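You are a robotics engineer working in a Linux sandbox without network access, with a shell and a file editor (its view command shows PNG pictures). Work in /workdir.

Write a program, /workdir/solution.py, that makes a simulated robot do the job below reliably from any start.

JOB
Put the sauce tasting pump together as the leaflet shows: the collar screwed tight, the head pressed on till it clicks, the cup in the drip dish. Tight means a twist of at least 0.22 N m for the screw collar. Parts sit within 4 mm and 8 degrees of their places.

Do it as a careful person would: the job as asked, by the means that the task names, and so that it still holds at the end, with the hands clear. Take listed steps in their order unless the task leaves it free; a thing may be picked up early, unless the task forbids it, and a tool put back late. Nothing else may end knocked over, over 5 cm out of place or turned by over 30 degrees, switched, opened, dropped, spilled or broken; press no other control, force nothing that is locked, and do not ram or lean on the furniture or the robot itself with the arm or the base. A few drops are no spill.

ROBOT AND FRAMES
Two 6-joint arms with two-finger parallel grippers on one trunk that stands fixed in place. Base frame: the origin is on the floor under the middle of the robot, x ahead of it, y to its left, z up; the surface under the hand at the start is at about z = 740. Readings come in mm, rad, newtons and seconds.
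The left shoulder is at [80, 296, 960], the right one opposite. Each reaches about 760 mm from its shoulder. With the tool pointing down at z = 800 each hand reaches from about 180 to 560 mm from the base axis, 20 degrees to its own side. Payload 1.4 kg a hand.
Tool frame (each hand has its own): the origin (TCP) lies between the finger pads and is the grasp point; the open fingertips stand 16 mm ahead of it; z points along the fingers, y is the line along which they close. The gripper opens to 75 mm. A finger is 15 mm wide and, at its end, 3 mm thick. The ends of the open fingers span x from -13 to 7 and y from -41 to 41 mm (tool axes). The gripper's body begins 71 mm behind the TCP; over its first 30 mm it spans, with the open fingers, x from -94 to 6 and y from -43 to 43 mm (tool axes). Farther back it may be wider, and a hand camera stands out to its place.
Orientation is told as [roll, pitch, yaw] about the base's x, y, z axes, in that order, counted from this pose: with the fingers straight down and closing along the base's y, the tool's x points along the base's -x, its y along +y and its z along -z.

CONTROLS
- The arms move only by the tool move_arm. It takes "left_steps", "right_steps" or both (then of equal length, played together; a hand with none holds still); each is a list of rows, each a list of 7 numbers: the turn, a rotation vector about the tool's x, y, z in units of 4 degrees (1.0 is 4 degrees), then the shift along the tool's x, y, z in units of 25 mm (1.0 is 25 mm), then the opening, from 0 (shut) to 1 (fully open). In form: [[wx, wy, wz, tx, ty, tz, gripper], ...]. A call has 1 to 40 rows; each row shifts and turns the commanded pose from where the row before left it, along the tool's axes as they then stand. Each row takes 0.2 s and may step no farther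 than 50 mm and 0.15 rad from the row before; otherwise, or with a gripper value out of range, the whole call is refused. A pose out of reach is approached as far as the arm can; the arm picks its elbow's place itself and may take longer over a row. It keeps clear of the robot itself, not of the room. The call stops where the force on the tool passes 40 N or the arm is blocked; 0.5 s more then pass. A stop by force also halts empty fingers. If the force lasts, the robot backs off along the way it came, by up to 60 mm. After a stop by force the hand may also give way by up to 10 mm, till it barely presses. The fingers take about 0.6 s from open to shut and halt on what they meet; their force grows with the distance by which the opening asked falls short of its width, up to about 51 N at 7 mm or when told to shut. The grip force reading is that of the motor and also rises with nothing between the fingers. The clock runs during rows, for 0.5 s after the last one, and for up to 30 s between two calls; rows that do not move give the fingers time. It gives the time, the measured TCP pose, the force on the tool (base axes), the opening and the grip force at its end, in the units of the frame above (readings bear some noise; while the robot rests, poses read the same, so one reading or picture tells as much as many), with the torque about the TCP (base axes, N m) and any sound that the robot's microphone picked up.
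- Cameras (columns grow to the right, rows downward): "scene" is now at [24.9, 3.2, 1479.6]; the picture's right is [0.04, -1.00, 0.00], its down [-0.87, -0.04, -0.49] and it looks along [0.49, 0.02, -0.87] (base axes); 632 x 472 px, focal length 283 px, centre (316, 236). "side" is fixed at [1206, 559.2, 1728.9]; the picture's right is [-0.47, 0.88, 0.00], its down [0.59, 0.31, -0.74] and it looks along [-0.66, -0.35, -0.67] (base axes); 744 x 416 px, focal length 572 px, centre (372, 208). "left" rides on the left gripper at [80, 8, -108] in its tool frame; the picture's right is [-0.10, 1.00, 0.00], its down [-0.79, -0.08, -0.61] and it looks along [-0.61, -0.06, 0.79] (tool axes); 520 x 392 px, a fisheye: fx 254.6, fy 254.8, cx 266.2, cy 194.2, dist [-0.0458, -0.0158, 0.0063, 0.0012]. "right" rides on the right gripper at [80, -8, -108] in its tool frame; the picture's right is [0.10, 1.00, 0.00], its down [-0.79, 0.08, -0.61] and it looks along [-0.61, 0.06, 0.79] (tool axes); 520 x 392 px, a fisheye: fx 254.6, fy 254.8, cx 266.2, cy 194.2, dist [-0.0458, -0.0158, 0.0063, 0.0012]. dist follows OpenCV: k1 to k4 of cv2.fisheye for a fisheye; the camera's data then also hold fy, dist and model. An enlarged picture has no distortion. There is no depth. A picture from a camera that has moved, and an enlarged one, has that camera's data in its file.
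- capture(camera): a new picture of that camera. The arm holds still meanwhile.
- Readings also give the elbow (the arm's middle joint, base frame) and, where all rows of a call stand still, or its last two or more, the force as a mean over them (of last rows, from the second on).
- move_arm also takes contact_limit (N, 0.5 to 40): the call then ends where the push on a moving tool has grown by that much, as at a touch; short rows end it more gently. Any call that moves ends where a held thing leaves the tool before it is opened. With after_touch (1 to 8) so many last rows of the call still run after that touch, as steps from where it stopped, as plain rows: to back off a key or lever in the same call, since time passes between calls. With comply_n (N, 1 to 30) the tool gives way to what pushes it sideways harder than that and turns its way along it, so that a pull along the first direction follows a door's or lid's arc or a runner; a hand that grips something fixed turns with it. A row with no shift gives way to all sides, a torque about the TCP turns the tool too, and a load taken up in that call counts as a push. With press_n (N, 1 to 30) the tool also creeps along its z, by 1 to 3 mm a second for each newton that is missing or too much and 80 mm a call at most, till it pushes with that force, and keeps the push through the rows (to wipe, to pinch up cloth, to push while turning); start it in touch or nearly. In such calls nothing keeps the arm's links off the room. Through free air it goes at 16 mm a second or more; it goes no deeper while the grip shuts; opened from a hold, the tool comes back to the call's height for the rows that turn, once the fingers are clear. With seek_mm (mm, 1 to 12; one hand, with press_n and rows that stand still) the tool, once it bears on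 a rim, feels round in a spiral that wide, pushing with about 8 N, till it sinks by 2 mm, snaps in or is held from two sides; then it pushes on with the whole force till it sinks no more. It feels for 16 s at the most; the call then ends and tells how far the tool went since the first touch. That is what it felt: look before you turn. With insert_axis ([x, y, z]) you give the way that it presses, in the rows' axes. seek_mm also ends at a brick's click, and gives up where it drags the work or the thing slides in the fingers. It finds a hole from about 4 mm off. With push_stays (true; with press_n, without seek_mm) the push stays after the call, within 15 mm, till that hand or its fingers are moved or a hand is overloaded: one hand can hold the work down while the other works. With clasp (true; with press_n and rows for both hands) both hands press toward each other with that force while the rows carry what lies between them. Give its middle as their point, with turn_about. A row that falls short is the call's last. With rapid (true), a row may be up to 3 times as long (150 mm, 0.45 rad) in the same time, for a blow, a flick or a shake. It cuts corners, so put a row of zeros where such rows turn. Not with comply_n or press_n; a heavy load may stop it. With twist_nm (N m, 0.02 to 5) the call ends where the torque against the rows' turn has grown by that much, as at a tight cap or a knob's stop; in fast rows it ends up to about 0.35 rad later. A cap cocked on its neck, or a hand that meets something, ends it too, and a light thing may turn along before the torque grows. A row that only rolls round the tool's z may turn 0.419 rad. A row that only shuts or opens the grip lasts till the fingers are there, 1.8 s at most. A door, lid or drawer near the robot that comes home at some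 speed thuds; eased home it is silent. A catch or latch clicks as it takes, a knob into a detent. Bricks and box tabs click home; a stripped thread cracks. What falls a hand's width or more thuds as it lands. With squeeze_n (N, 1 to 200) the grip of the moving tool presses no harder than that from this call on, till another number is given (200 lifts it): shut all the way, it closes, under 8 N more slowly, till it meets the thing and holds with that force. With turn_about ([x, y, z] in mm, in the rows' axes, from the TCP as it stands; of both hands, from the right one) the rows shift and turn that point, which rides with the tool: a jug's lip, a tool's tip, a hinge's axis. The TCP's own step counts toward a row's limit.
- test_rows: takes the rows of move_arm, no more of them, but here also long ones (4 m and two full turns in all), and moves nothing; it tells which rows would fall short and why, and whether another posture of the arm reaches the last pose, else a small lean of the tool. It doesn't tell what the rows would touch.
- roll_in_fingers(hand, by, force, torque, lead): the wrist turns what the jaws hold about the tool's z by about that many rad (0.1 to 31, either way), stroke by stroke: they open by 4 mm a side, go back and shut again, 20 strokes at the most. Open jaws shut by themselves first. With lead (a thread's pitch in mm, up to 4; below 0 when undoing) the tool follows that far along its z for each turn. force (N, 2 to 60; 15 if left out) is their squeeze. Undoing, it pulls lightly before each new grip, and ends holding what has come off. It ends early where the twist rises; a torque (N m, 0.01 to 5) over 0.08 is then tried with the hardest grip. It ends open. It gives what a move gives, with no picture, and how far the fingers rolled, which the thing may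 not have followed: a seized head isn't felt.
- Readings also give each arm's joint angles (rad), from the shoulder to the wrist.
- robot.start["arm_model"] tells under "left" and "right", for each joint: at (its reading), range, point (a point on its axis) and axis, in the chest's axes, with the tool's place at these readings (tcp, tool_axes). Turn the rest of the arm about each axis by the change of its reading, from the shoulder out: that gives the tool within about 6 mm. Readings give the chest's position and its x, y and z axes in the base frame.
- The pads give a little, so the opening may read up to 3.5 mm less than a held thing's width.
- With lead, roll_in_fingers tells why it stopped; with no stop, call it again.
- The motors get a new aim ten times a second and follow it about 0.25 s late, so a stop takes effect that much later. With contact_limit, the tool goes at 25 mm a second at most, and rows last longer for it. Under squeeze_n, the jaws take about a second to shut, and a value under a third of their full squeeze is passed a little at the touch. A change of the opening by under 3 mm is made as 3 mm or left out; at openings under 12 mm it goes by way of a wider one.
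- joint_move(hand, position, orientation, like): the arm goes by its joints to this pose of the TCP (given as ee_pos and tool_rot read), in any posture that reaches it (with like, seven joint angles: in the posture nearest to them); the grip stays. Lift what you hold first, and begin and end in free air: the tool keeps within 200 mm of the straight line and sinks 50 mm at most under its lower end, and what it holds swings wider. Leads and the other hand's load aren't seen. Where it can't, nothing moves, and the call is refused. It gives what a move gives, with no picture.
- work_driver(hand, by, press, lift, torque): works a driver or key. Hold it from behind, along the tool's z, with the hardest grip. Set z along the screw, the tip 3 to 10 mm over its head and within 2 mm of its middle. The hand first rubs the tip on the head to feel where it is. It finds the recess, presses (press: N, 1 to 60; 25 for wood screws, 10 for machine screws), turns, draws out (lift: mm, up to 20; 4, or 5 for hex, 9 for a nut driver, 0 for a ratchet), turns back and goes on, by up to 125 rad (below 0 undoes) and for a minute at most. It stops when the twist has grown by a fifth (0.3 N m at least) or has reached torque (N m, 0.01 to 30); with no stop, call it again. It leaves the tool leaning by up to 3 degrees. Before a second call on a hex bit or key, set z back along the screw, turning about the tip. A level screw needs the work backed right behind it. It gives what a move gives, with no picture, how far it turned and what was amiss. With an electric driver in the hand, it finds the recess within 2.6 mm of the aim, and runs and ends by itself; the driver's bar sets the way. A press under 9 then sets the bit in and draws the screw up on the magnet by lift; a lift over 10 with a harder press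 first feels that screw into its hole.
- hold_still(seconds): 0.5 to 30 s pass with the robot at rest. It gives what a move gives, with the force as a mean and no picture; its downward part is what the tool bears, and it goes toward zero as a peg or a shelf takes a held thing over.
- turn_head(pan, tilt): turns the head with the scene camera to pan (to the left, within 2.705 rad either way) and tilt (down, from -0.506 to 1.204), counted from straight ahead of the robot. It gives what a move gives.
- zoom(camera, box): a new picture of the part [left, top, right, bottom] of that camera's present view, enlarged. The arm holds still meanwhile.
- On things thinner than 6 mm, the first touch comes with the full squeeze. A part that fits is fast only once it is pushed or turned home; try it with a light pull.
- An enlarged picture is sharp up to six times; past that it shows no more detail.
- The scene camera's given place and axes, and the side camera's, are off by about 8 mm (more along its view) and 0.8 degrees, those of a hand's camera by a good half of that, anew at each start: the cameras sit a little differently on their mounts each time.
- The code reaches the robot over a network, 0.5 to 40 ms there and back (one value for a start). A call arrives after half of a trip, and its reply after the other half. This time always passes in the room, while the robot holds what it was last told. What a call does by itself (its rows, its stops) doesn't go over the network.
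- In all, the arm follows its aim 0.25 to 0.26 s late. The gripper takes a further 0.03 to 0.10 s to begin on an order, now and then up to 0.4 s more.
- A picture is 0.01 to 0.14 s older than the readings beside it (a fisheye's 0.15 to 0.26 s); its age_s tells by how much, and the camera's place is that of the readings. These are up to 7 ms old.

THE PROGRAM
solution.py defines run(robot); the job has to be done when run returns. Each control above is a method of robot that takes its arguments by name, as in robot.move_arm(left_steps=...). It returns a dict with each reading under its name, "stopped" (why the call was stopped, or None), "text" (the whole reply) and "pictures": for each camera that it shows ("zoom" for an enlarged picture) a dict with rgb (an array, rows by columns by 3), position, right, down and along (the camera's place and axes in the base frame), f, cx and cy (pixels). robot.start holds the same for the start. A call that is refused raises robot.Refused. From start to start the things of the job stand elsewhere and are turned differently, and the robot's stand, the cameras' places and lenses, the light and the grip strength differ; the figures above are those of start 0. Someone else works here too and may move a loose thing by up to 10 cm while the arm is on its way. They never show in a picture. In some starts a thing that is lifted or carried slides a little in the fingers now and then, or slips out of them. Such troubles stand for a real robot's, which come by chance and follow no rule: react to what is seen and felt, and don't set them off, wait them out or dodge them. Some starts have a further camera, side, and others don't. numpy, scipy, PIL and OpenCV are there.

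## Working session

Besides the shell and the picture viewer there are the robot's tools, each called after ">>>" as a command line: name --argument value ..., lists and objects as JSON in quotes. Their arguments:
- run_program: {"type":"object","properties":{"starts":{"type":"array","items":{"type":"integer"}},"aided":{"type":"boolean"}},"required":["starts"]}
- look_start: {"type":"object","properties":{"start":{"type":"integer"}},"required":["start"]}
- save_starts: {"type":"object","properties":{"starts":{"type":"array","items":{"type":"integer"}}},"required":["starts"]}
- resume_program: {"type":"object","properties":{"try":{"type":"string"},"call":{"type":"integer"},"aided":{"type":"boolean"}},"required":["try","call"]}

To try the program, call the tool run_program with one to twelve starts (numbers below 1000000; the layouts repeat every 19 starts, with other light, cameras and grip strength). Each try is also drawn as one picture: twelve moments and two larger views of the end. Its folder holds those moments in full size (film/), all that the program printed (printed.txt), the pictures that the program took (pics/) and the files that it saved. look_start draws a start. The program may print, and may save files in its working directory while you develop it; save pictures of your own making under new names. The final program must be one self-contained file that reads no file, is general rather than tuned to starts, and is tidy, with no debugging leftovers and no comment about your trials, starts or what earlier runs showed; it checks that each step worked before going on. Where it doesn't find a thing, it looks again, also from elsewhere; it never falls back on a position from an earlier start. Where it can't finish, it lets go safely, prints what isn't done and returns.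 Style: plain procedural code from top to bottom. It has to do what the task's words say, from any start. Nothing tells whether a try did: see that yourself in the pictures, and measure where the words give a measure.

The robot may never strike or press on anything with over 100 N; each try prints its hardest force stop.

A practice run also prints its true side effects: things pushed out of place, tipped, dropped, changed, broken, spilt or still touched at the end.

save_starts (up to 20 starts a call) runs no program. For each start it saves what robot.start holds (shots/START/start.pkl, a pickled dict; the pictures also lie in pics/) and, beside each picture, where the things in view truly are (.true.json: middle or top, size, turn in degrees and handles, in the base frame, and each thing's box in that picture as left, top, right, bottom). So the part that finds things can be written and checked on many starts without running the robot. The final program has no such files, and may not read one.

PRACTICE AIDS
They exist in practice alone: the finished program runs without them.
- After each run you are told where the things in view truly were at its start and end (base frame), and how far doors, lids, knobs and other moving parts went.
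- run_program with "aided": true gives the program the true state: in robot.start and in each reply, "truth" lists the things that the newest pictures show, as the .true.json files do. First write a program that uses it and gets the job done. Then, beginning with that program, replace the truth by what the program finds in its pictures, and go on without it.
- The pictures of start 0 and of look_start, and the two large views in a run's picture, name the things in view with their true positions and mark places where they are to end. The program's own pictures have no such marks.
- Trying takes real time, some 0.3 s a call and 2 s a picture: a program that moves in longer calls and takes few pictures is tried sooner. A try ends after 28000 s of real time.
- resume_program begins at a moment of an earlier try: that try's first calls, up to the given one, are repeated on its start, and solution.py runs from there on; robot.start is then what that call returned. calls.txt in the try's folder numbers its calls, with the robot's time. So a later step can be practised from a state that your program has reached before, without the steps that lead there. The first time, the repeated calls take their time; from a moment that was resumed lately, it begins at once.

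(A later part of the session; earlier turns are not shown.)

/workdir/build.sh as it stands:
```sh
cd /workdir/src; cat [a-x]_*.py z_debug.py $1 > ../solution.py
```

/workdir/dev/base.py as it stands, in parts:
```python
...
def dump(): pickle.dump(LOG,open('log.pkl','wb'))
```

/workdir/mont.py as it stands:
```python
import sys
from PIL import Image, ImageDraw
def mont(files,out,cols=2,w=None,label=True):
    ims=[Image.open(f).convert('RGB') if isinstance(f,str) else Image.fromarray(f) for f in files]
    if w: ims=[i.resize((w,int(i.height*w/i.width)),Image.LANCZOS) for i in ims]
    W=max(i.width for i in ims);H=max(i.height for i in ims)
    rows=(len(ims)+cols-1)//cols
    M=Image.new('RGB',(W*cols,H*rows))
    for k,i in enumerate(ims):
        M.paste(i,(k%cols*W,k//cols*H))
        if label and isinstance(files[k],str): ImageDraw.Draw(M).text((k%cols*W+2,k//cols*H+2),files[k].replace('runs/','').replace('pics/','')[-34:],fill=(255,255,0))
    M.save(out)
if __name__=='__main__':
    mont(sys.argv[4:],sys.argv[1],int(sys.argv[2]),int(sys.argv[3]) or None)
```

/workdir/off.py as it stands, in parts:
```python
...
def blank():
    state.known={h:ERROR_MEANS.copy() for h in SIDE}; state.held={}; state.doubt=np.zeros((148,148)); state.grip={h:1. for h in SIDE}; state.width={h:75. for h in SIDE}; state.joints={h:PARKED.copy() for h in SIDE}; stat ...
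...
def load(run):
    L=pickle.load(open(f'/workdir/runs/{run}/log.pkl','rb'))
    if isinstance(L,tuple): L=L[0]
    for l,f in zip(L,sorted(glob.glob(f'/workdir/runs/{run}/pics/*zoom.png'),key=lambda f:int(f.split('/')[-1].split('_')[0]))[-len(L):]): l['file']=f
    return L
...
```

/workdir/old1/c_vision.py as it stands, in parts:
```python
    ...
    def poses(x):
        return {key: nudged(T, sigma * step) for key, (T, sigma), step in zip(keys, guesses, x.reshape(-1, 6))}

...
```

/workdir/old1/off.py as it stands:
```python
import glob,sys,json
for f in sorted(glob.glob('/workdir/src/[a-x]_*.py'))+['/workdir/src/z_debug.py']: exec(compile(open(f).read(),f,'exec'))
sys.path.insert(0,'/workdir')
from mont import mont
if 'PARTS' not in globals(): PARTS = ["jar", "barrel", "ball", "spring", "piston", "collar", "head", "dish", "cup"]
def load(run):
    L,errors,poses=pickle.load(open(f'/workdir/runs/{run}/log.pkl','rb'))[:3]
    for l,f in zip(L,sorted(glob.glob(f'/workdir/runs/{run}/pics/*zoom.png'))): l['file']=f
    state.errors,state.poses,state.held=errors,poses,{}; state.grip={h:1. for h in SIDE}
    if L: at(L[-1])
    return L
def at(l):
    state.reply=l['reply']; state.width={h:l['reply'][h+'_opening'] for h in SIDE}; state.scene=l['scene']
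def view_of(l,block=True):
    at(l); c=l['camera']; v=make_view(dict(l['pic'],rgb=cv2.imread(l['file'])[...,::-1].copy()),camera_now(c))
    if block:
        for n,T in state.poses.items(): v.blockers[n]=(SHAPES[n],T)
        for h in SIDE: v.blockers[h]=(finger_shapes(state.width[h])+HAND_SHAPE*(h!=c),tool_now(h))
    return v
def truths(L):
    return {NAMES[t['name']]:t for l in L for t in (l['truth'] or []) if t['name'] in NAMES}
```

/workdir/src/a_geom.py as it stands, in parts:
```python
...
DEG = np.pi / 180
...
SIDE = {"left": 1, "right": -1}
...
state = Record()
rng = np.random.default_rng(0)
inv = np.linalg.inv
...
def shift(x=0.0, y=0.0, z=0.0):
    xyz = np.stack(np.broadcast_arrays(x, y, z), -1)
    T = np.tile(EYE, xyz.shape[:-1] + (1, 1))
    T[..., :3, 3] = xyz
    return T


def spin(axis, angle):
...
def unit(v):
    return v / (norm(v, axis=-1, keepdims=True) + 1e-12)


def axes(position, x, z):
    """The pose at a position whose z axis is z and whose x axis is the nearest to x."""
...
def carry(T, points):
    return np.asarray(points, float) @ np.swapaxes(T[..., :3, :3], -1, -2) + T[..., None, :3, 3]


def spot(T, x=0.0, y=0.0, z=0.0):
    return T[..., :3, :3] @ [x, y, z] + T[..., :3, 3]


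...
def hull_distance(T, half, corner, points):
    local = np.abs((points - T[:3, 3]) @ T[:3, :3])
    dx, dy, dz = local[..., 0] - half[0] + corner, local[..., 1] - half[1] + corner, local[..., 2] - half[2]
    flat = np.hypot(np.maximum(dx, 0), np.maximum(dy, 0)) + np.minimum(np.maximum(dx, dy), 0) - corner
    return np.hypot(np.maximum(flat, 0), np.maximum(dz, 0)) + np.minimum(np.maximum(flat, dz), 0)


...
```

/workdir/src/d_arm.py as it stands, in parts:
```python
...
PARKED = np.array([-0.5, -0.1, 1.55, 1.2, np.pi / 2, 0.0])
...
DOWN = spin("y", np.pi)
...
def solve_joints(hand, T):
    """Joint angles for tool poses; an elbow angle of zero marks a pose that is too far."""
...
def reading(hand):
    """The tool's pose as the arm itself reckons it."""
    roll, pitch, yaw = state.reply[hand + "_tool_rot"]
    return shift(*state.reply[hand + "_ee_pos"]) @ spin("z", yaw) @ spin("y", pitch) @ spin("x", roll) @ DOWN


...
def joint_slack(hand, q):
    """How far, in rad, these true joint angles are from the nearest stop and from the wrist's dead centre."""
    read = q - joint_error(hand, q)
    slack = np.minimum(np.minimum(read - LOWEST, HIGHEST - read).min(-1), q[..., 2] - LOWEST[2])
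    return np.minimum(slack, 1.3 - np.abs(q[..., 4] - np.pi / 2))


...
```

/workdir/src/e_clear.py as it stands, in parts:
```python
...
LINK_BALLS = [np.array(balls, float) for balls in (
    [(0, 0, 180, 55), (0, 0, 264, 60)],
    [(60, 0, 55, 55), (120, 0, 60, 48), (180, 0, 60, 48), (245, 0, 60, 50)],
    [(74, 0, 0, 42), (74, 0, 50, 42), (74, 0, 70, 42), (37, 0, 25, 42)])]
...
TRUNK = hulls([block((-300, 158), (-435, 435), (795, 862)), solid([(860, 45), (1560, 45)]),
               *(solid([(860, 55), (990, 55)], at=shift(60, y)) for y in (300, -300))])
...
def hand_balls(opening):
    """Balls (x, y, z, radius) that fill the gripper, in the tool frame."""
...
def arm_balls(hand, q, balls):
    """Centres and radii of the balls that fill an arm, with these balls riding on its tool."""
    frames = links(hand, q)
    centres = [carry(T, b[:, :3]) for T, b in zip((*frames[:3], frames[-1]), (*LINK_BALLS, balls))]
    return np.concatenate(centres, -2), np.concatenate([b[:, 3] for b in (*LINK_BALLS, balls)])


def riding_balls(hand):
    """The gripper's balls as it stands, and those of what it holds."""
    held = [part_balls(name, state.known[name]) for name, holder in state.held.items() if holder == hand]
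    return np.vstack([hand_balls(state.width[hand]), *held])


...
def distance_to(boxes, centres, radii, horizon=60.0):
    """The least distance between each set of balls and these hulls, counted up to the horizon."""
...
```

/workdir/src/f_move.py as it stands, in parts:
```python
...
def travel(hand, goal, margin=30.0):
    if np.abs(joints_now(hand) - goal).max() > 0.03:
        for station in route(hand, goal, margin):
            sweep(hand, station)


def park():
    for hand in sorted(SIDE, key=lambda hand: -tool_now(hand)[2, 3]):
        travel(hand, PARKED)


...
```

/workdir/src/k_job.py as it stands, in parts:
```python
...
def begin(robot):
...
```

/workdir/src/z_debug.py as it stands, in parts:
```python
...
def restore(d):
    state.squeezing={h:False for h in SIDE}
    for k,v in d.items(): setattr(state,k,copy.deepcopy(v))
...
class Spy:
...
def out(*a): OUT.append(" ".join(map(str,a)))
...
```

>>> run_program --starts '[39,40,41,43,44,45]' --aided true

```text
start 39: the program ran to its end; ended at 380 s after 433 calls; force stops 0; side effects: none; picture: runs/031_start39/film.png
truly, at the start (base frame, mm): square pump jar middle [462.0, -265.0, 792.0], turned 147.0 degrees; pump barrel middle [315.0, 197.0, 761.0], turned 48.0 degrees; valve ball middle [229.0, 81.0, 754.0], turned -109.0 degrees; pump spring middle [449.0, 135.0, 758.0], turned 19.0 degrees; pump piston middle [468.0, 27.0, 773.0], turned -121.0 degrees; drip dish middle [309.0, -334.0, 748.0], turned -25.0 degrees; tasting cup middle [542.0, -381.0, 758.0], turned 57.0 degrees; screw collar middle [570.0, -296.0, 754.0], turned 153.0 degrees; pump head middle [439.0, 338.0, 756.0], turned -174.0 degrees; pump stand middle [408.0, -100.0, 760.0], turned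 -90.0 degrees; drying board middle [311.0, 136.0, 767.0], turned -87.0 degrees; pump leaflet middle [614.0, 140.0, 873.0], turned -90.0 degrees
truly, at the end (base frame, mm): square pump jar middle [440.0, -100.0, 802.0], turned -180.0 degrees; pump barrel middle [440.0, -99.0, 813.0], turned 73.0 degrees; valve ball middle [226.0, 77.0, 746.0], turned -76.0 degrees; pump spring middle [449.0, 135.0, 758.0], turned 19.0 degrees; pump piston middle [468.0, 27.0, 773.0], turned -121.0 degrees; drip dish middle [309.0, -334.0, 748.0], turned -25.0 degrees; tasting cup middle [542.0, -381.0, 758.0], turned 57.0 degrees; screw collar middle [570.0, -296.0, 754.0], turned 153.0 degrees; pump head middle [439.0, 338.0, 756.0], turned -174.0 degrees
    323 TROUBLE the fingers missed the ball
    340 TROUBLE no hand can get at the ball
    353 TROUBLE no hand can get at the ball
    366 TROUBLE no hand can get at the ball
    379 TROUBLE no hand can get at the ball
    392 TROUBLE no hand can get at the ball
    405 TROUBLE no hand can get at the ball
    418 TROUBLE no hand can get at the ball
    431 TROUBLE no hand can get at the ball
Not done: the ball in the barrel (no hand can get at the ball)
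Not begun: the spring in the barrel; the barrel in the middle of the jar; the piston in the barrel; the barrel in the middle under the collar; the collar on the jar; the collar screwed tight; the head clicked on; the dish in its frame; the cup in the dish; the spout over the cup; the cup in the middle of the dish
calls 433 pics 166 real 332 cpu 76

start 40: the program ran to its end; ended at 1782 s after 1676 calls; force stops 0; side effects: none; picture: runs/031_start40/film.png
truly, at the start (base frame, mm): square pump jar middle [520.0, -61.0, 792.0], turned -114.0 degrees; pump barrel middle [410.0, 337.0, 753.0], turned -166.0 degrees; valve ball middle [249.0, 118.0, 746.0], turned -176.0 degrees; pump spring middle [209.0, 487.0, 758.0], turned -11.0 degrees; pump piston middle [244.0, -49.0, 773.0], turned 104.0 degrees; drip dish middle [233.0, -149.0, 748.0], turned 48.0 degrees; tasting cup middle [458.0, -203.0, 758.0], turned 176.0 degrees; screw collar middle [218.0, -265.0, 754.0], turned 87.0 degrees; pump head middle [401.0, 166.0, 756.0], turned 92.0 degrees; pump stand middle [358.0, 50.0, 760.0], turned -90.0 degrees; drying board middle [250.0, 277.0, 767.0], turned -98.0 degrees; pump leaflet middle [564.0, 290.0, 873.0], turned -90.0 degrees
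truly, at the end (base frame, mm): square pump jar middle [391.0, 50.0, 802.0], turned 0.0 degrees; pump barrel middle [392.0, 50.0, 813.0], turned -131.0 degrees; valve ball middle [392.0, 50.0, 815.0], turned -102.0 degrees; pump spring middle [391.0, 51.0, 832.0], turned 15.0 degrees; pump piston middle [389.0, 50.0, 884.0], turned 25.0 degrees; drip dish middle [318.0, 49.0, 758.0], turned 90.0 degrees; tasting cup middle [375.0, -182.0, 758.0], turned -122.0 degrees; screw collar middle [391.0, 50.0, 858.0], turned -38.0 degrees; pump head middle [357.0, 50.0, 918.0], turned -90.0 degrees; drying board middle [250.0, 277.0, 767.0], turned -98.0 degrees; pump leaflet middle [564.0, 290.0, 873.0], turned -90.0 degrees
    1018 TROUBLE the collar is not on the jar
    1449 TROUBLE there is no clear way for the left arm
    1454 TROUBLE there is no clear way for the left arm
    1525 TROUBLE there is no clear way for the left arm
    1530 TROUBLE there is no clear way for the left arm
    1536 TROUBLE there is no clear way for the left arm
    1603 TROUBLE the left arm was stopped: stopped in row 10 (left hand): the held thing left the tool; the commanded pose is now the measured one
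    1608 TROUBLE the cup lies badly in the fingers
    1613 TROUBLE the cup lies badly in the fingers
    1671 TROUBLE the right arm was stopped: stopped in row 3 (right hand): the held thing left the tool; the commanded pose is now the measured one
Not done: the cup in the dish (the right arm was stopped: stopped in row 3 (right hand): the held thing left the tool; the commanded pose is now the measured one)
Not begun: the spout over the cup; the cup in the middle of the dish
calls 1676 pics 270 real 1051 cpu 170

start 41: the program ran to its end; ended at 616 s after 610 calls; force stops 0; side effects: none; picture: runs/031_start41/film.png
truly, at the start (base frame, mm): square pump jar middle [296.0, -77.0, 792.0], turned -36.0 degrees; pump barrel middle [411.0, 504.0, 753.0], turned -155.0 degrees; valve ball middle [226.0, 472.0, 746.0], turned 168.0 degrees; pump spring middle [314.0, 353.0, 766.0], turned -106.0 degrees; pump piston middle [311.0, 410.0, 781.0], turned 123.0 degrees; drip dish middle [272.0, -262.0, 748.0], turned 41.0 degrees; tasting cup middle [467.0, -91.0, 758.0], turned 171.0 degrees; screw collar middle [186.0, -115.0, 754.0], turned -21.0 degrees; pump head middle [407.0, 215.0, 756.0], turned -92.0 degrees; drying board middle [320.0, 345.0, 767.0], turned -90.0 degrees; pump stand middle [358.0, 100.0, 760.0], turned -90.0 degrees; pump leaflet middle [564.0, 340.0, 873.0], turned -90.0 degrees
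truly, at the end (base frame, mm): square pump jar middle [389.0, 101.0, 802.0], turned 0.0 degrees; pump barrel middle [391.0, 101.0, 813.0], turned 114.0 degrees; valve ball middle [391.0, 101.0, 815.0], turned 142.0 degrees; pump spring middle [267.0, 295.0, 757.0], turned -38.0 degrees; pump piston middle [311.0, 410.0, 781.0], turned 123.0 degrees; drip dish middle [272.0, -262.0, 748.0], turned 41.0 degrees; tasting cup middle [467.0, -91.0, 758.0], turned 171.0 degrees; screw collar middle [186.0, -115.0, 754.0], turned -21.0 degrees; pump head middle [407.0, 215.0, 756.0], turned -92.0 degrees; drying board middle [320.0, 345.0, 767.0], turned -90.0 degrees; pump leaflet middle [564.0, 340.0, 873.0], turned -90.0 degrees
    422 TROUBLE the spring is not where it was
    443 TROUBLE the spring is not where it was
    471 TROUBLE the spring is not where it was
    491 TROUBLE the spring is not where it was
    511 TROUBLE the spring is not where it was
    540 TROUBLE the spring is not where it was
    561 TROUBLE the spring is not where it was
    583 TROUBLE the spring is not where it was
    606 TROUBLE the spring is not where it was
Not done: the spring in the barrel (the spring is not where it was)
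Not begun: the barrel in the middle of the jar; the piston in the barrel; the barrel in the middle under the collar; the collar on the jar; the collar screwed tight; the head clicked on; the dish in its frame; the cup in the dish; the spout over the cup; the cup in the middle of the dish
calls 610 pics 196 real 449 cpu 109

start 43: the program ran to its end; ended at 388 s after 299 calls; force stops 0; side effects: none; picture: runs/031_start43/film.png
truly, at the start (base frame, mm): square pump jar middle [504.0, -321.0, 792.0], turned -172.0 degrees; pump barrel middle [204.0, -10.0, 753.0], turned 5.0 degrees; valve ball middle [364.0, 215.0, 754.0], turned -62.0 degrees; pump spring middle [227.0, 211.0, 758.0], turned 143.0 degrees; pump piston middle [346.0, 344.0, 773.0], turned -109.0 degrees; drip dish middle [195.0, -384.0, 748.0], turned 134.0 degrees; tasting cup middle [467.0, -440.0, 758.0], turned 178.0 degrees; screw collar middle [268.0, -234.0, 754.0], turned 171.0 degrees; pump head middle [383.0, 92.0, 764.0], turned -67.0 degrees; drying board middle [356.0, 143.0, 767.0], turned -91.0 degrees; pump stand middle [358.0, -100.0, 760.0], turned -90.0 degrees; pump leaflet middle [567.0, 144.0, 873.0], turned -92.0 degrees
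truly, at the end (base frame, mm): square pump jar middle [391.0, -100.0, 802.0], turned -180.0 degrees; pump barrel middle [204.0, -10.0, 753.0], turned 5.0 degrees; valve ball middle [364.0, 215.0, 754.0], turned -62.0 degrees; pump spring middle [227.0, 211.0, 758.0], turned 143.0 degrees; pump piston middle [346.0, 344.0, 773.0], turned -109.0 degrees; drip dish middle [195.0, -384.0, 748.0], turned 134.0 degrees; tasting cup middle [467.0, -440.0, 758.0], turned 178.0 degrees; screw collar middle [268.0, -234.0, 754.0], turned 171.0 degrees; pump head middle [383.0, 92.0, 764.0], turned -67.0 degrees
    182 TROUBLE the left hand met something
    197 TROUBLE the right hand met something
    213 TROUBLE the right hand met something
    227 TROUBLE the left hand met something
    241 TROUBLE the right hand met something
    254 TROUBLE the right hand met something
    267 TROUBLE the left hand met something
    280 TROUBLE the right hand met something
    294 TROUBLE the right hand met something
Not done: the barrel in the jar (the right hand met something)
Not begun: the ball in the barrel; the spring in the barrel; the barrel in the middle of the jar; the piston in the barrel; the barrel in the middle under the collar; the collar on the jar; the collar screwed tight; the head clicked on; the dish in its frame; the cup in the dish; the spout over the cup; the cup in the middle of the dish
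calls 299 pics 85 real 280 cpu 69

start 44: the program ran to its end; ended at 2031 s after 2003 calls; force stops 0; side effects: none; picture: runs/031_start44/film.png
truly, at the start (base frame, mm): square pump jar middle [512.0, -207.0, 792.0], turned -15.0 degrees; pump barrel middle [291.0, 120.0, 761.0], turned -95.0 degrees; valve ball middle [237.0, 65.0, 746.0], turned -50.0 degrees; pump spring middle [486.0, 113.0, 758.0], turned 91.0 degrees; pump piston middle [464.0, 58.0, 773.0], turned -92.0 degrees; drip dish middle [438.0, -391.0, 748.0], turned -38.0 degrees; tasting cup middle [408.0, -230.0, 758.0], turned 15.0 degrees; screw collar middle [305.0, -270.0, 754.0], turned 129.0 degrees; pump head middle [362.0, 299.0, 762.0], turned -139.0 degrees; pump stand middle [408.0, -50.0, 760.0], turned -90.0 degrees; drying board middle [370.0, 195.0, 767.0], turned -90.0 degrees; pump leaflet middle [613.0, 171.0, 873.0], turned -91.0 degrees
truly, at the end (base frame, mm): square pump jar middle [416.0, -328.0, 768.0], turned -127.0 degrees; pump barrel middle [407.0, -322.0, 767.0], turned 53.0 degrees; valve ball middle [401.0, -317.0, 764.0], turned -128.0 degrees; pump spring middle [391.0, -310.0, 765.0], turned -127.0 degrees; pump piston middle [350.0, -279.0, 767.0], turned -125.0 degrees; drip dish middle [432.0, -407.0, 748.0], turned -31.0 degrees; tasting cup middle [363.0, -350.0, 758.0], turned -38.0 degrees; screw collar middle [371.0, -295.0, 768.0], turned -127.0 degrees; pump head middle [359.0, 387.0, 753.0], turned -104.0 degrees; drying board middle [382.0, 248.0, 767.0], turned -93.0 degrees; pump leaflet middle [613.0, 171.0, 873.0], turned -91.0 degrees
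    888 TROUBLE the barrel does not stay straight
    1426 TROUBLE the collar binds before it is down
    1613 TROUBLE the head does not click
    1631 TROUBLE the head cannot be lined up with the piston
    1836 TROUBLE the head does not sit right
    1908 TROUBLE the head cannot be lined up with the piston
    1933 TROUBLE the head cannot be lined up with the piston
    1944 TROUBLE a place is out of the left arm's reach
    1950 TROUBLE the head lies badly in the fingers
    1956 TROUBLE the head lies badly in the fingers
    2000 TROUBLE no hand can get at the head
Not done: the head clicked on (no hand can get at the head)
Not begun: the dish in its frame; the cup in the dish; the spout over the cup; the cup in the middle of the dish
calls 2003 pics 324 real 1257 cpu 163

start 45: the program ran to its end; ended at 644 s after 592 calls; force stops 0; side effects: none; picture: runs/031_start45/film.png
truly, at the start (base frame, mm): square pump jar middle [295.0, -86.0, 792.0], turned 113.0 degrees; pump barrel middle [432.0, 223.0, 761.0], turned 104.0 degrees; valve ball middle [240.0, 76.0, 746.0], turned -46.0 degrees; pump spring middle [258.0, 134.0, 758.0], turned -17.0 degrees; pump piston middle [404.0, 317.0, 781.0], turned -92.0 degrees; drip dish middle [387.0, -211.0, 748.0], turned 68.0 degrees; tasting cup middle [554.0, -213.0, 758.0], turned 137.0 degrees; screw collar middle [560.0, -62.0, 754.0], turned 166.0 degrees; pump head middle [318.0, 493.0, 756.0], turned -143.0 degrees; drying board middle [389.0, 269.0, 767.0], turned -82.0 degrees; pump stand middle [408.0, 50.0, 760.0], turned -90.0 degrees; pump leaflet middle [614.0, 290.0, 873.0], turned -90.0 degrees
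truly, at the end (base frame, mm): square pump jar middle [441.0, 49.0, 802.0], turned -180.0 degrees; pump barrel middle [441.0, 50.0, 813.0], turned 127.0 degrees; valve ball middle [240.0, 76.0, 746.0], turned -46.0 degrees; pump spring middle [265.0, 69.0, 758.0], turned -16.0 degrees; pump piston middle [404.0, 317.0, 781.0], turned -92.0 degrees; drip dish middle [387.0, -211.0, 748.0], turned 68.0 degrees; tasting cup middle [554.0, -213.0, 758.0], turned 137.0 degrees; screw collar middle [560.0, -62.0, 754.0], turned 166.0 degrees; pump head middle [318.0, 493.0, 756.0], turned -143.0 degrees; drying board middle [389.0, 269.0, 767.0], turned -82.0 degrees; pump leaflet middle [614.0, 290.0, 873.0], turned -90.0 degrees
    417 TROUBLE the ball is not where it was
    446 TROUBLE the left hand met something
    488 TROUBLE the fingers do not get down to the ball
    500 TROUBLE the left hand met something
    510 TROUBLE the left hand met something
    531 TROUBLE the ball is not where it was
    558 TROUBLE the ball is not where it was
    578 TROUBLE the left hand met something
    588 TROUBLE the left hand met something
Not done: the ball in the barrel (the left hand met something)
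Not begun: the spring in the barrel; the barrel in the middle of the jar; the piston in the barrel; the barrel in the middle under the collar; the collar on the jar; the collar screwed tight; the head clicked on; the dish in its frame; the cup in the dish; the spout over the cup; the cup in the middle of the dish
calls 592 pics 152 real 420 cpu 84
```

```bash
cd /workdir; cat > cmp.sh <<'E'
# compact view of a step: cmp.sh run step [lines]
awk -v s="^== $2 " '$0~s{f=1;print;next} /^==/{f=0} f' runs/$1/out.txt | grep -vE "^  File|\^\^|#[0-9]+ s " | sed 's/  */ /g; s/\[ /[/g' | cut -c1-150 | head -${3:-40}
E
sh cmp.sh 031_start43 2 14; sh cmp.sh 031_start45 3 40; sed -n '172,184p' runs/031_start43/calls.txt | cut -c1-200
```

```text
== 2 the barrel in the jar at call 170 t 187
 plan left True 0.72 27 2.13
 #56 l barrel q0.69 sh1.00 s5 d[-0.5 -0.2 -1.3][1.2 -4.5 3.7]
 !! 180 move_arm None ["left hand out of reach, approached as far as the arm can: row 4 (row 4: the arm would meet the robot's body; short by 6.0 mm a
 !! 181 move_arm None ["left hand out of reach, approached as far as the arm can: row 1 (row 1: the arm would meet the robot's body; short by 6.0 mm a
 TROUBLE the left hand met something
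 plan right True 1.0 27 32.14
 #60 r barrel q0.73 sh1.00 s2 d[-0.6 -0.1 -0.2][-3.2 1.4 1.1]
 !! 196 move_arm None ["right hand out of reach, approached as far as the arm can: row 3 (row 3: the arm would meet the robot's body; short by 5.0 mm 
 TROUBLE the right hand met something
 plan right True 1.7 27 31.55
 #64 r barrel q0.72 sh1.00 s0 d[-0.1 -0. -0.2][-1.9 0.5 0.3]
 !! 212 move_arm None ["right hand out of reach, approached as far as the arm can: row 3 (row 3: the arm would meet the robot's body; short by 10.0 mm
 TROUBLE the right hand met something
== 3 the ball in the barrel at call 407 t 416
 plan left True 0.8 12 9.41
 #98 l ball q0.01 sh1.00 s0 d[-0. -0. -0.][-0.2 -0.2 -0. ]
 TROUBLE the ball is not where it was
 gone spring
 located spring 0.64 scene [261.09 66.28 758. ] [0. 0. 1.]
 located ball 0.61 scene [234.36 71.32 746. ] [0. 0. 1.]
 plan left True 0.78 12 3.78
 #112 l ball q0.52 sh1.00 s16 d[-0.1 0.3 -0.3][-15.2 -5.4 0.4]
 !! 445 move_arm None ["left hand out of reach, approached as far as the arm can: row 4 (row 4: the arm would meet the robot's body; short by 6.0 mm a
 TROUBLE the left hand met something
 plan right True 0.95 12 11.78
 #115 r ball q0.58 sh1.00 s8 d[0.4 -0.3 -0.1][9.8 7. 1.5]
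 #116 r ball q0.40 sh1.00 s2 d[0.1 -0.1 -0. ][3. 1.4 0.8]
 #117 r ball q0.37 sh1.00 s0 d[-0.1 0.1 0. ][-0.6 -1. -0.3]
 take: missing 4.64 lag [-2.28 0.5 -7.26]
 TROUBLE the fingers do not get down to the ball
 plan left True 0.79 12 32.79
 TROUBLE the left hand met something
 plan left True 0.99 12 2.75
 TROUBLE the left hand met something
 plan right True 0.95 12 14.36
 #124 r ball q0.38 sh1.00 s2 d[-0. 0.1 -0. ][-6.4 0.7 0.8]
 #125 r ball q0.34 sh1.00 s1 d[0. -0.1 0. ][-1.3 1.3 0.4]
 TROUBLE the ball is not where it was
 located ball 0.61 scene [233.29 71.55 746. ] [0. 0. 1.]
 plan right True 1.13 12 15.86
 #137 r ball q0.43 sh1.00 s1 d[0.1 0. 0.1][-3.5 3.5 0.2]
 #138 r ball q0.35 sh1.00 s0 d[-0.1 0.1 0. ][-1.1 -1.2 -0.7]
 TROUBLE the ball is not where it was
 located ball 0.61 scene [232.97 71.65 746. ] [0. 0. 1.]
 plan left True 1.31 12 9.32
 TROUBLE the left hand met something
 plan left True 1.29 12 1.53
 TROUBLE the left hand met something
 truth {'barrel': ([441.0, 50.0, 813.0], 0, 127.0), 'ball': ([240.0, 76.0, 746.0], 0, -46.0)}
 FAILED Traceback (most recent call last):
 insist(step, *arguments)
 try: real_insist(step,*arguments)
 return step(*arguments)
172 194.5 s move_arm
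173 194.5 s zoom
174 194.6 s zoom
175 196.6 s move_arm
176 201.3 s move_arm
177 202.0 s move_arm
178 203.1 s hold_still
179 203.1 s zoom
180 204.5 s move_arm
181 205.2 s move_arm
182 206.2 s move_arm
183 206.9 s move_arm
184 209.2 s move_arm
```

```bash
cd /workdir; grep -h "robot's body\|other arm\|itself" runs/03*/out.txt runs/02[5-9]*/out.txt | cut -c1-420 | head -8; cat > /tmp/a.py <<'E'
exec(open('/workdir/off.py').read())
for run,ks in (('031_start43',(56,60,64)),('031_start45',(112,115))):
  L=load(run)
  for k in ks:
    restore(L[k]['state']); hand=L[k]['camera']; T=reading(hand); print(run,k,hand,spot(T).round(),T[:3,2].round(2),T[:3,0].round(2))
    for dz in (0,-15,-30,-45,-70):
        q=solve_joints(hand,shift(z=dz)@T); c,r=arm_balls(hand,q,riding_balls(hand)); d=np.array([hull_distance(*b,c)-r for b in TRUNK]); i,j=np.unravel_index(d.argmin(),d.shape)
        print('   ',dz,round(d.min(),1),i,c[j].round(),r[j],carry(inv(shift(z=dz)@T),c[j:j+1]).round())
E
python /tmp/a.py
```

```text
   !! 180 move_arm None ["left hand out of reach, approached as far as the arm can: row 4 (row 4: the arm would meet the robot's body; short by 6.0 mm and 0.0 rad)"]
   !! 181 move_arm None ["left hand out of reach, approached as far as the arm can: row 1 (row 1: the arm would meet the robot's body; short by 6.0 mm and 0.0 rad)"]
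   !! 196 move_arm None ["right hand out of reach, approached as far as the arm can: row 3 (row 3: the arm would meet the robot's body; short by 5.0 mm and 0.0 rad)"]
   !! 212 move_arm None ["right hand out of reach, approached as far as the arm can: row 3 (row 3: the arm would meet the robot's body; short by 10.0 mm and 0.0 rad)"]
   !! 1949 move_arm None ['right hand out of reach, approached as far as the arm can: row 1 (row 1: the arm would meet the other arm; short by 4.0 mm and 0.0 rad)']
   !! 445 move_arm None ["left hand out of reach, approached as far as the arm can: row 4 (row 4: the arm would meet the robot's body; short by 6.0 mm and 0.0 rad)"]
031_start43 56 left [209. -62. 839.] [-0.02  0.03 -1.  ] [-0.02  1.    0.03]
    0 16.0 0 [179. -66. 874.] 8.373076923076923 [[ -2. -31. -34.]]
    -15 10.8 0 [177. -68. 871.] 10.5 [[ -4. -33. -46.]]
    -30 6.4 0 [176. -71. 869.] 12.5 [[ -6. -35. -59.]]
    -45 5.2 0 [176. -71. 854.] 12.5 [[ -6. -35. -59.]]
    -70 5.2 0 [176. -71. 829.] 12.5 [[ -6. -35. -59.]]
031_start43 60 right [205. -71. 839.] [-0.1   0.54 -0.84] [-0.07 -0.84 -0.54]
    0 14.2 0 [178. -88. 872.] 8.373076923076923 [[ -2.  31. -34.]]
    -15 9.9 0 [177. -92. 869.] 10.5 [[ -4.  33. -46.]]
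    -30 6.5 0 [177. -98. 866.] 12.5 [[ -6.  35. -59.]]
    -45 6.1 0 [177. -98. 851.] 12.5 [[ -6.  35. -59.]]
    -70 6.1 0 [177. -98. 826.] 12.5 [[ -6.  35. -59.]]
031_start43 64 right [205. -70. 842.] [-0.1   0.54 -0.84] [-0.06 -0.84 -0.53]
    0 15.1 0 [179. -82. 864.] 5.985135135135135 [[  1.  28. -22.]]
    -15 10.9 0 [177. -91. 872.] 10.5 [[ -4.  33. -46.]]
    -30 7.3 0 [177. -97. 869.] 12.5 [[ -6.  35. -59.]]
    -45 6.1 0 [177. -97. 854.] 12.5 [[ -6.  35. -59.]]
    -70 6.1 0 [177. -97. 829.] 12.5 [[ -6.  35. -59.]]
031_start45 112 left [267.  58. 829.] [-0.04 -0.09 -1.  ] [ 0.9   0.44 -0.08]
    0 28.2 0 [185.  51. 892.] 12.5 [[-81. -26. -59.]]
    -15 18.8 0 [185.  51. 877.] 12.5 [[-80. -26. -59.]]
    -30 14.4 0 [182.  57. 877.] 14.0 [[-82. -32. -74.]]
    -45 10.2 0 [182.  57. 862.] 14.0 [[-82. -32. -74.]]
    -70 10.2 0 [182.  57. 837.] 14.0 [[-82. -32. -74.]]
031_start45 115 right [255.  67. 827.] [-0.21 -0.06 -0.98] [-0.92 -0.31  0.22]
    0 79.5 3 [ 158. -159. 1057.] 55.0 [[ 212. -181. -190.]]
    -15 73.6 0 [199.  56. 946.] 20.0 [[  85.    8. -118.]]
    -30 60.4 0 [199.  56. 931.] 20.0 [[  85.    8. -118.]]
    -45 47.9 0 [199.  56. 916.] 20.0 [[  85.    8. -118.]]
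    -70 30.4 0 [199.  56. 891.] 20.0 [[  85.    8. -118.]]
```

View /workdir/runs/031_start43/film.png

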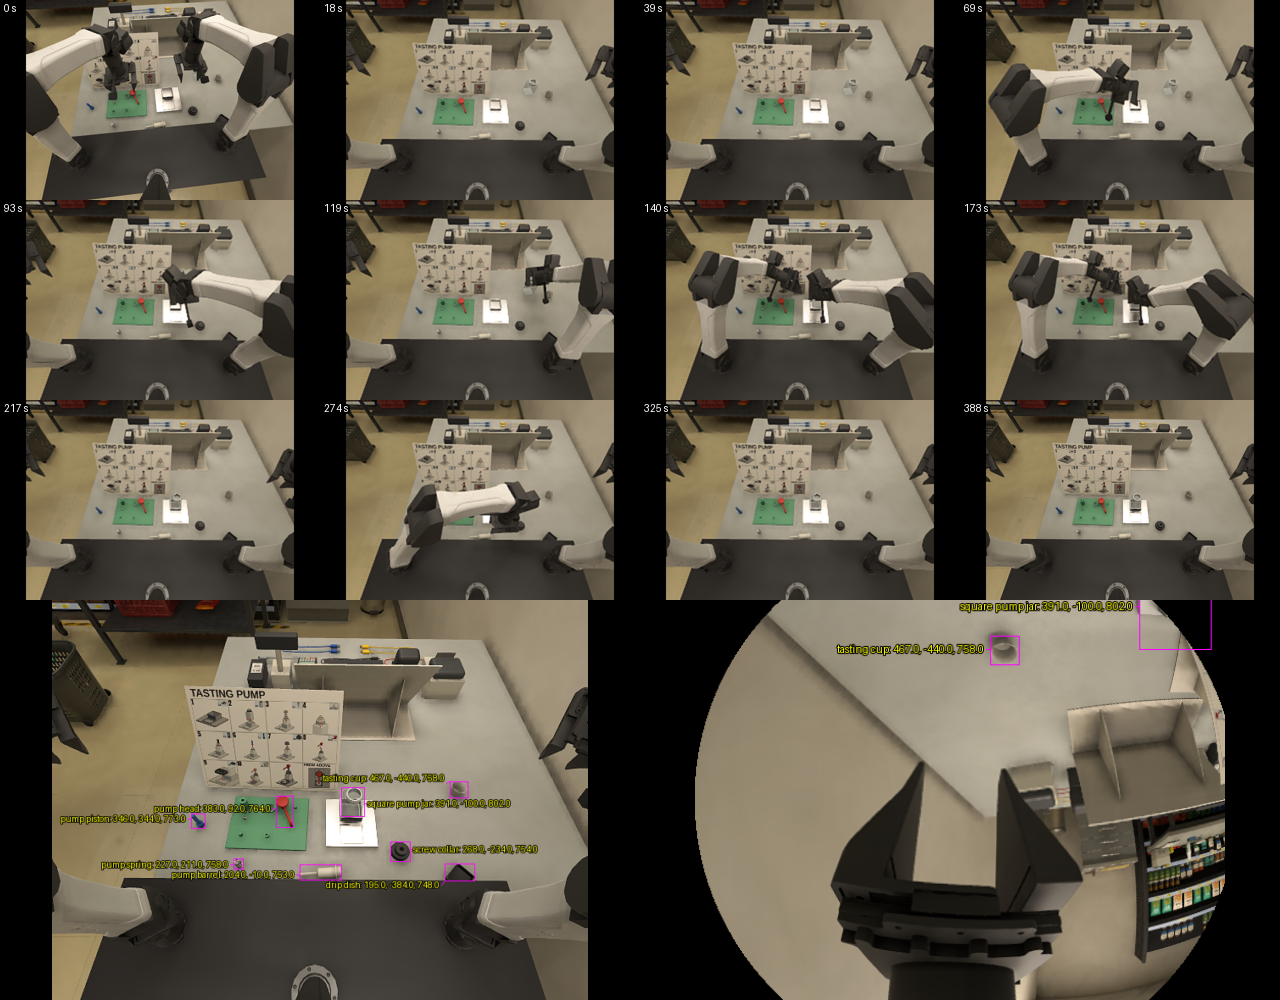

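```bash
cd /workdir; cat > src/y_probe.py <<'E'
import re
def run(robot):
    robot=Spy(robot); begin(robot); park(); R=[]
    for hand in SIDE:
        s=SIDE[hand]
        travel(hand,solve_joints(hand,shift(330,120*s,930)@DOWN)); cur=state.aim[hand]; n=0
        while n<170:
            mode=n%4
            T=shift(rng.uniform(300,360),s*rng.uniform(-150,480),rng.uniform(750,830))@spin("z",rng.uniform(-3.14,3.14))@spin("y",rng.uniform(-1,1))@DOWN; d=np.array([-4.5,0,0])
            if mode==3: T=shift(rng.uniform(100,200),T[1,3],rng.uniform(930,960))@axes(0,T[:3,0],T[:3,2]); d=np.array([0,0,-4.])
            P=shift(*(np.arange(40)[:,None]*d).T)@T; q=solve_joints(hand,P)
            cl=distance_to(TRUNK,*arm_balls(hand,q,hand_balls(75)))
            k=np.argmax(cl<-3)
            if cl[0]<40 or k==0 or joint_slack(hand,q[:k+1]).min()<0.02: continue
            op=rng.choice([25,50,75]); poses=np.array([cur,*P[:k+1]]); steps=inv(poses[:-1])@poses[1:]
            rows=np.column_stack([Rotation.from_matrix(steps[:,:3,:3]).as_rotvec()/(4*DEG),steps[:,:3,3]/25,np.full(len(steps),op/75)])
            r=robot.r.test_rows(**{hand+"_steps":rows.tolist()}); n+=1
            R.append((hand,P[:k+1],op,r["text"]))
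        travel(hand,PARKED)
    pickle.dump(R,open("probe.pkl","wb"))
E
sh build.sh y_probe.py
```

```text
(no output)
```

>>> run_program --starts '[43]' --aided true

```text
start 43: the program ran to its end; ended at 24 s after 346 calls; force stops 0; side effects: none; picture: runs/032_start43/film.png
truly, at the start (base frame, mm): square pump jar middle [504.0, -321.0, 792.0], turned -172.0 degrees; pump barrel middle [204.0, -10.0, 753.0], turned 5.0 degrees; valve ball middle [364.0, 215.0, 754.0], turned -62.0 degrees; pump spring middle [227.0, 211.0, 758.0], turned 143.0 degrees; pump piston middle [346.0, 344.0, 773.0], turned -109.0 degrees; drip dish middle [195.0, -384.0, 748.0], turned 134.0 degrees; tasting cup middle [467.0, -440.0, 758.0], turned 178.0 degrees; screw collar middle [268.0, -234.0, 754.0], turned 171.0 degrees; pump head middle [383.0, 92.0, 764.0], turned -67.0 degrees; drying board middle [356.0, 143.0, 767.0], turned -91.0 degrees; pump stand middle [358.0, -100.0, 760.0], turned -90.0 degrees; pump leaflet middle [567.0, 144.0, 873.0], turned -92.0 degrees
truly, at the end (base frame, mm): square pump jar middle [504.0, -321.0, 792.0], turned -172.0 degrees; pump barrel middle [204.0, -10.0, 753.0], turned 5.0 degrees; valve ball middle [364.0, 215.0, 754.0], turned -62.0 degrees; pump spring middle [227.0, 211.0, 758.0], turned 143.0 degrees; pump piston middle [346.0, 344.0, 773.0], turned -109.0 degrees; drip dish middle [195.0, -384.0, 748.0], turned 134.0 degrees; tasting cup middle [467.0, -440.0, 758.0], turned 178.0 degrees; screw collar middle [268.0, -234.0, 754.0], turned 171.0 degrees; pump head middle [383.0, 92.0, 764.0], turned -67.0 degrees
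```

```bash
cd /workdir; python -c "
import pickle
R=pickle.load(open('runs/032_start43/probe.pkl','rb'))
for r in R[:5]: print(len(r[1]),r[3][:600]);print()"
```

```text
16 left hand would fall short: row 14, 15, 16 (row 14: the arm would meet the robot's body; short by 6.0 mm and 0.0 rad; no clear posture reaches the last pose from here; it does with the tool turned by [-0.454, 0.209, -0.14] rad about the base axes)

27 left hand would fall short: row 25, 26, 27 (row 25: the arm would meet the robot's body; short by 7.0 mm and 0.0 rad; no clear posture reaches the last pose from here; it does with the tool turned by [0.436, 0.227, -0.175] rad about the base axes)

26 left hand would fall short: row 24, 25, 26 (row 24: the arm would meet the robot's body; short by 5.0 mm and 0.0 rad; no clear posture reaches the last pose from here; it does with the tool turned by [-0.105, 0.244, 0.035] rad about the base axes)

23 left hand would fall short: row 23 (row 23: the arm would meet the robot's body; short by 6.0 mm and 0.0 rad; no clear posture reaches the last pose from here; it does with the tool turned by [-0.14, 0.192, 0.122] rad about the base axes)

12 left hand would fall short: row 10, 11, 12 (row 10: the arm would meet the robot's body; short by 6.0 mm and 0.0 rad; no clear posture reaches the last pose from here; it does with the tool turned by [-0.052, 0.262, 0.035] rad about the base axes)
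```

```bash
cd /workdir; cat > /tmp/a.py <<'E'
exec(open('/workdir/off.py').read())
import re
blank(); R=pickle.load(open('runs/032_start43/probe.pkl','rb')); D=[]
for hand,P,op,text in R:
    m=re.search(r"fall short: row (\d+).*?row \d+: (.*?); short by ([\d.]+)",text)
    if not m: 
        T=P[-1]; kind='free'
    else:
        k=int(m.group(1))-1
        if k==0 or 'body' not in m.group(2): continue
        d=unit(P[1,:3,3]-P[0,:3,3]); T=shift(*(-d*float(m.group(3))))@P[k]; kind='x' if d[0]<-.5 else 'z'
    c,r=arm_balls(hand,solve_joints(hand,T),hand_balls(op)); d=np.array([hull_distance(*b,c)-r for b in TRUNK]); i,j=np.unravel_index(d.argmin(),d.shape)
    loc=carry(inv(T),c[j:j+1])[0]; nl=sum(map(len,LINK_BALLS))
    part='link%d'%j if j<nl else 'cam' if loc[0]>60 else 'stalk' if loc[2]<-115 and r[j]==10 else 'motor' if r[j]==31 else 'knob' if r[j]==19 else 'rail' if r[j]==14 else 'finger' if loc[2]<-15 else 'tip'
    D.append((kind,part,i,d.min(),c[j],op,hand,T))
pickle.dump(D,open('/tmp/D.pkl','wb'))
for key in sorted({(d[0],d[1],d[2]) for d in D}):
    a=[d for d in D if d[:3]==key]; print(key,len(a),np.percentile([d[3] for d in a],[0,25,50,75,100]).round(1))
a=sorted([d for d in D if d[0]=='x' and d[2]==0 and d[1] in('finger','tip','rail')],key=lambda d:d[4][2]); print([(int(d[4][2]),int(d[3])) for d in a][::2])
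a=sorted([d for d in D if d[0]=='x' and d[2]==0 and d[1] in('finger','tip','rail')],key=lambda d:abs(d[4][1])); print([(int(abs(d[4][1])),int(d[3])) for d in a][::3])
E
python /tmp/a.py
```

```text
('free', 'cam', np.int64(0)) 16 [-7.  -4.6 -3.9 -3.5 -3. ]
('free', 'cam', np.int64(2)) 1 [-4.7 -4.7 -4.7 -4.7 -4.7]
('free', 'link6', np.int64(0)) 4 [-7.2 -7.2 -5.8 -4.4 -4.2]
('free', 'rail', np.int64(0)) 1 [18.2 18.2 18.2 18.2 18.2]
('free', 'tip', np.int64(0)) 26 [-5.1 -3.9 -3.6 -3.1 21.2]
('x', 'cam', np.int64(0)) 37 [-3.   3.   5.4 10.8 19.5]
('x', 'cam', np.int64(2)) 1 [19. 19. 19. 19. 19.]
('x', 'cam', np.int64(3)) 2 [1.8 2.  2.2 2.4 2.6]
('x', 'finger', np.int64(0)) 108 [ 2.7  7.8 11.4 19.1 29.1]
('x', 'knob', np.int64(0)) 1 [9.8 9.8 9.8 9.8 9.8]
('x', 'link6', np.int64(0)) 4 [ 0.3  0.4  4.  10.1 17.7]
('x', 'rail', np.int64(0)) 46 [11.1 19.1 23.8 25.6 29. ]
('x', 'stalk', np.int64(0)) 1 [-0.2 -0.2 -0.2 -0.2 -0.2]
('x', 'tip', np.int64(0)) 35 [ 1.8  7.   9.3 15.6 24.7]
('z', 'cam', np.int64(0)) 1 [7.5 7.5 7.5 7.5 7.5]
('z', 'cam', np.int64(2)) 4 [ 6.5 16.8 22.3 27.8 38. ]
('z', 'cam', np.int64(3)) 1 [12.4 12.4 12.4 12.4 12.4]
('z', 'finger', np.int64(0)) 4 [3.  5.1 7.4 9.1 9.3]
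('z', 'tip', np.int64(0)) 45 [-2.5 -1.4 -0.6  4.3 22.8]
[(781, 14), (782, 24), (785, 12), (787, 17), (788, 8), (788, 9), (789, 8), (789, 4), (790, 6), (790, 4), (791, 9), (791, 7), (792, 13), (793, 8), (794, 18), (795, 5), (795, 19), (797, 13), (798, 11), (799, 16), (799, 11), (800, 6), (801, 21), (802, 19), (803, 22), (806, 10), (807, 29), (808, 12), (809, 9), (812, 16), (814, 7), (815, 7), (815, 14), (816, 20), (817, 20), (818, 5), (819, 23), (821, 17), (822, 21), (823, 17), (825, 11), (828, 12), (830, 24), (834, 11), (837, 11), (838, 21), (841, 8), (841, 22), (845, 7), (845, 24), (848, 8), (849, 19), (849, 13), (850, 24), (851, 17), (852, 7), (853, 7), (853, 21), (854, 23), (857, 8), (858, 5), (859, 15), (860, 24), (861, 9), (862, 6), (862, 25), (862, 17), (863, 24), (863, 8), (863, 16), (864, 24), (864, 17), (865, 17), (865, 25), (865, 19), (866, 17), (866, 3), (866, 5), (867, 18), (868, 23), (868, 24), (869, 18), (869, 7), (870, 14), (872, 6), (872, 9), (872, 12), (873, 26), (875, 16), (875, 12), (876, 25), (878, 15), (880, 27), (883, 26), (892, 28)]
[(0, 7), (3, 20), (15, 4), (21, 15), (25, 14), (27, 7), (32, 21), (39, 11), (49, 22), (52, 12), (60, 6), (63, 11), (68, 5), (71, 9), (73, 8), (74, 21), (77, 7), (79, 8), (92, 26), (94, 17), (98, 17), (108, 18), (113, 20), (117, 6), (121, 9), (125, 6), (133, 17), (140, 17), (149, 12), (171, 28), (181, 16), (183, 9), (189, 19), (196, 21), (205, 27), (214, 8), (223, 19), (232, 29), (240, 19), (259, 11), (269, 25), (280, 17), (292, 11), (314, 10), (321, 9), (329, 12), (340, 14), (348, 12), (358, 18), (360, 17), (364, 9), (370, 17), (375, 19), (393, 15), (396, 24), (415, 20), (417, 8), (429, 15), (436, 5), (437, 19), (438, 6), (443, 5), (457, 12)]
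```

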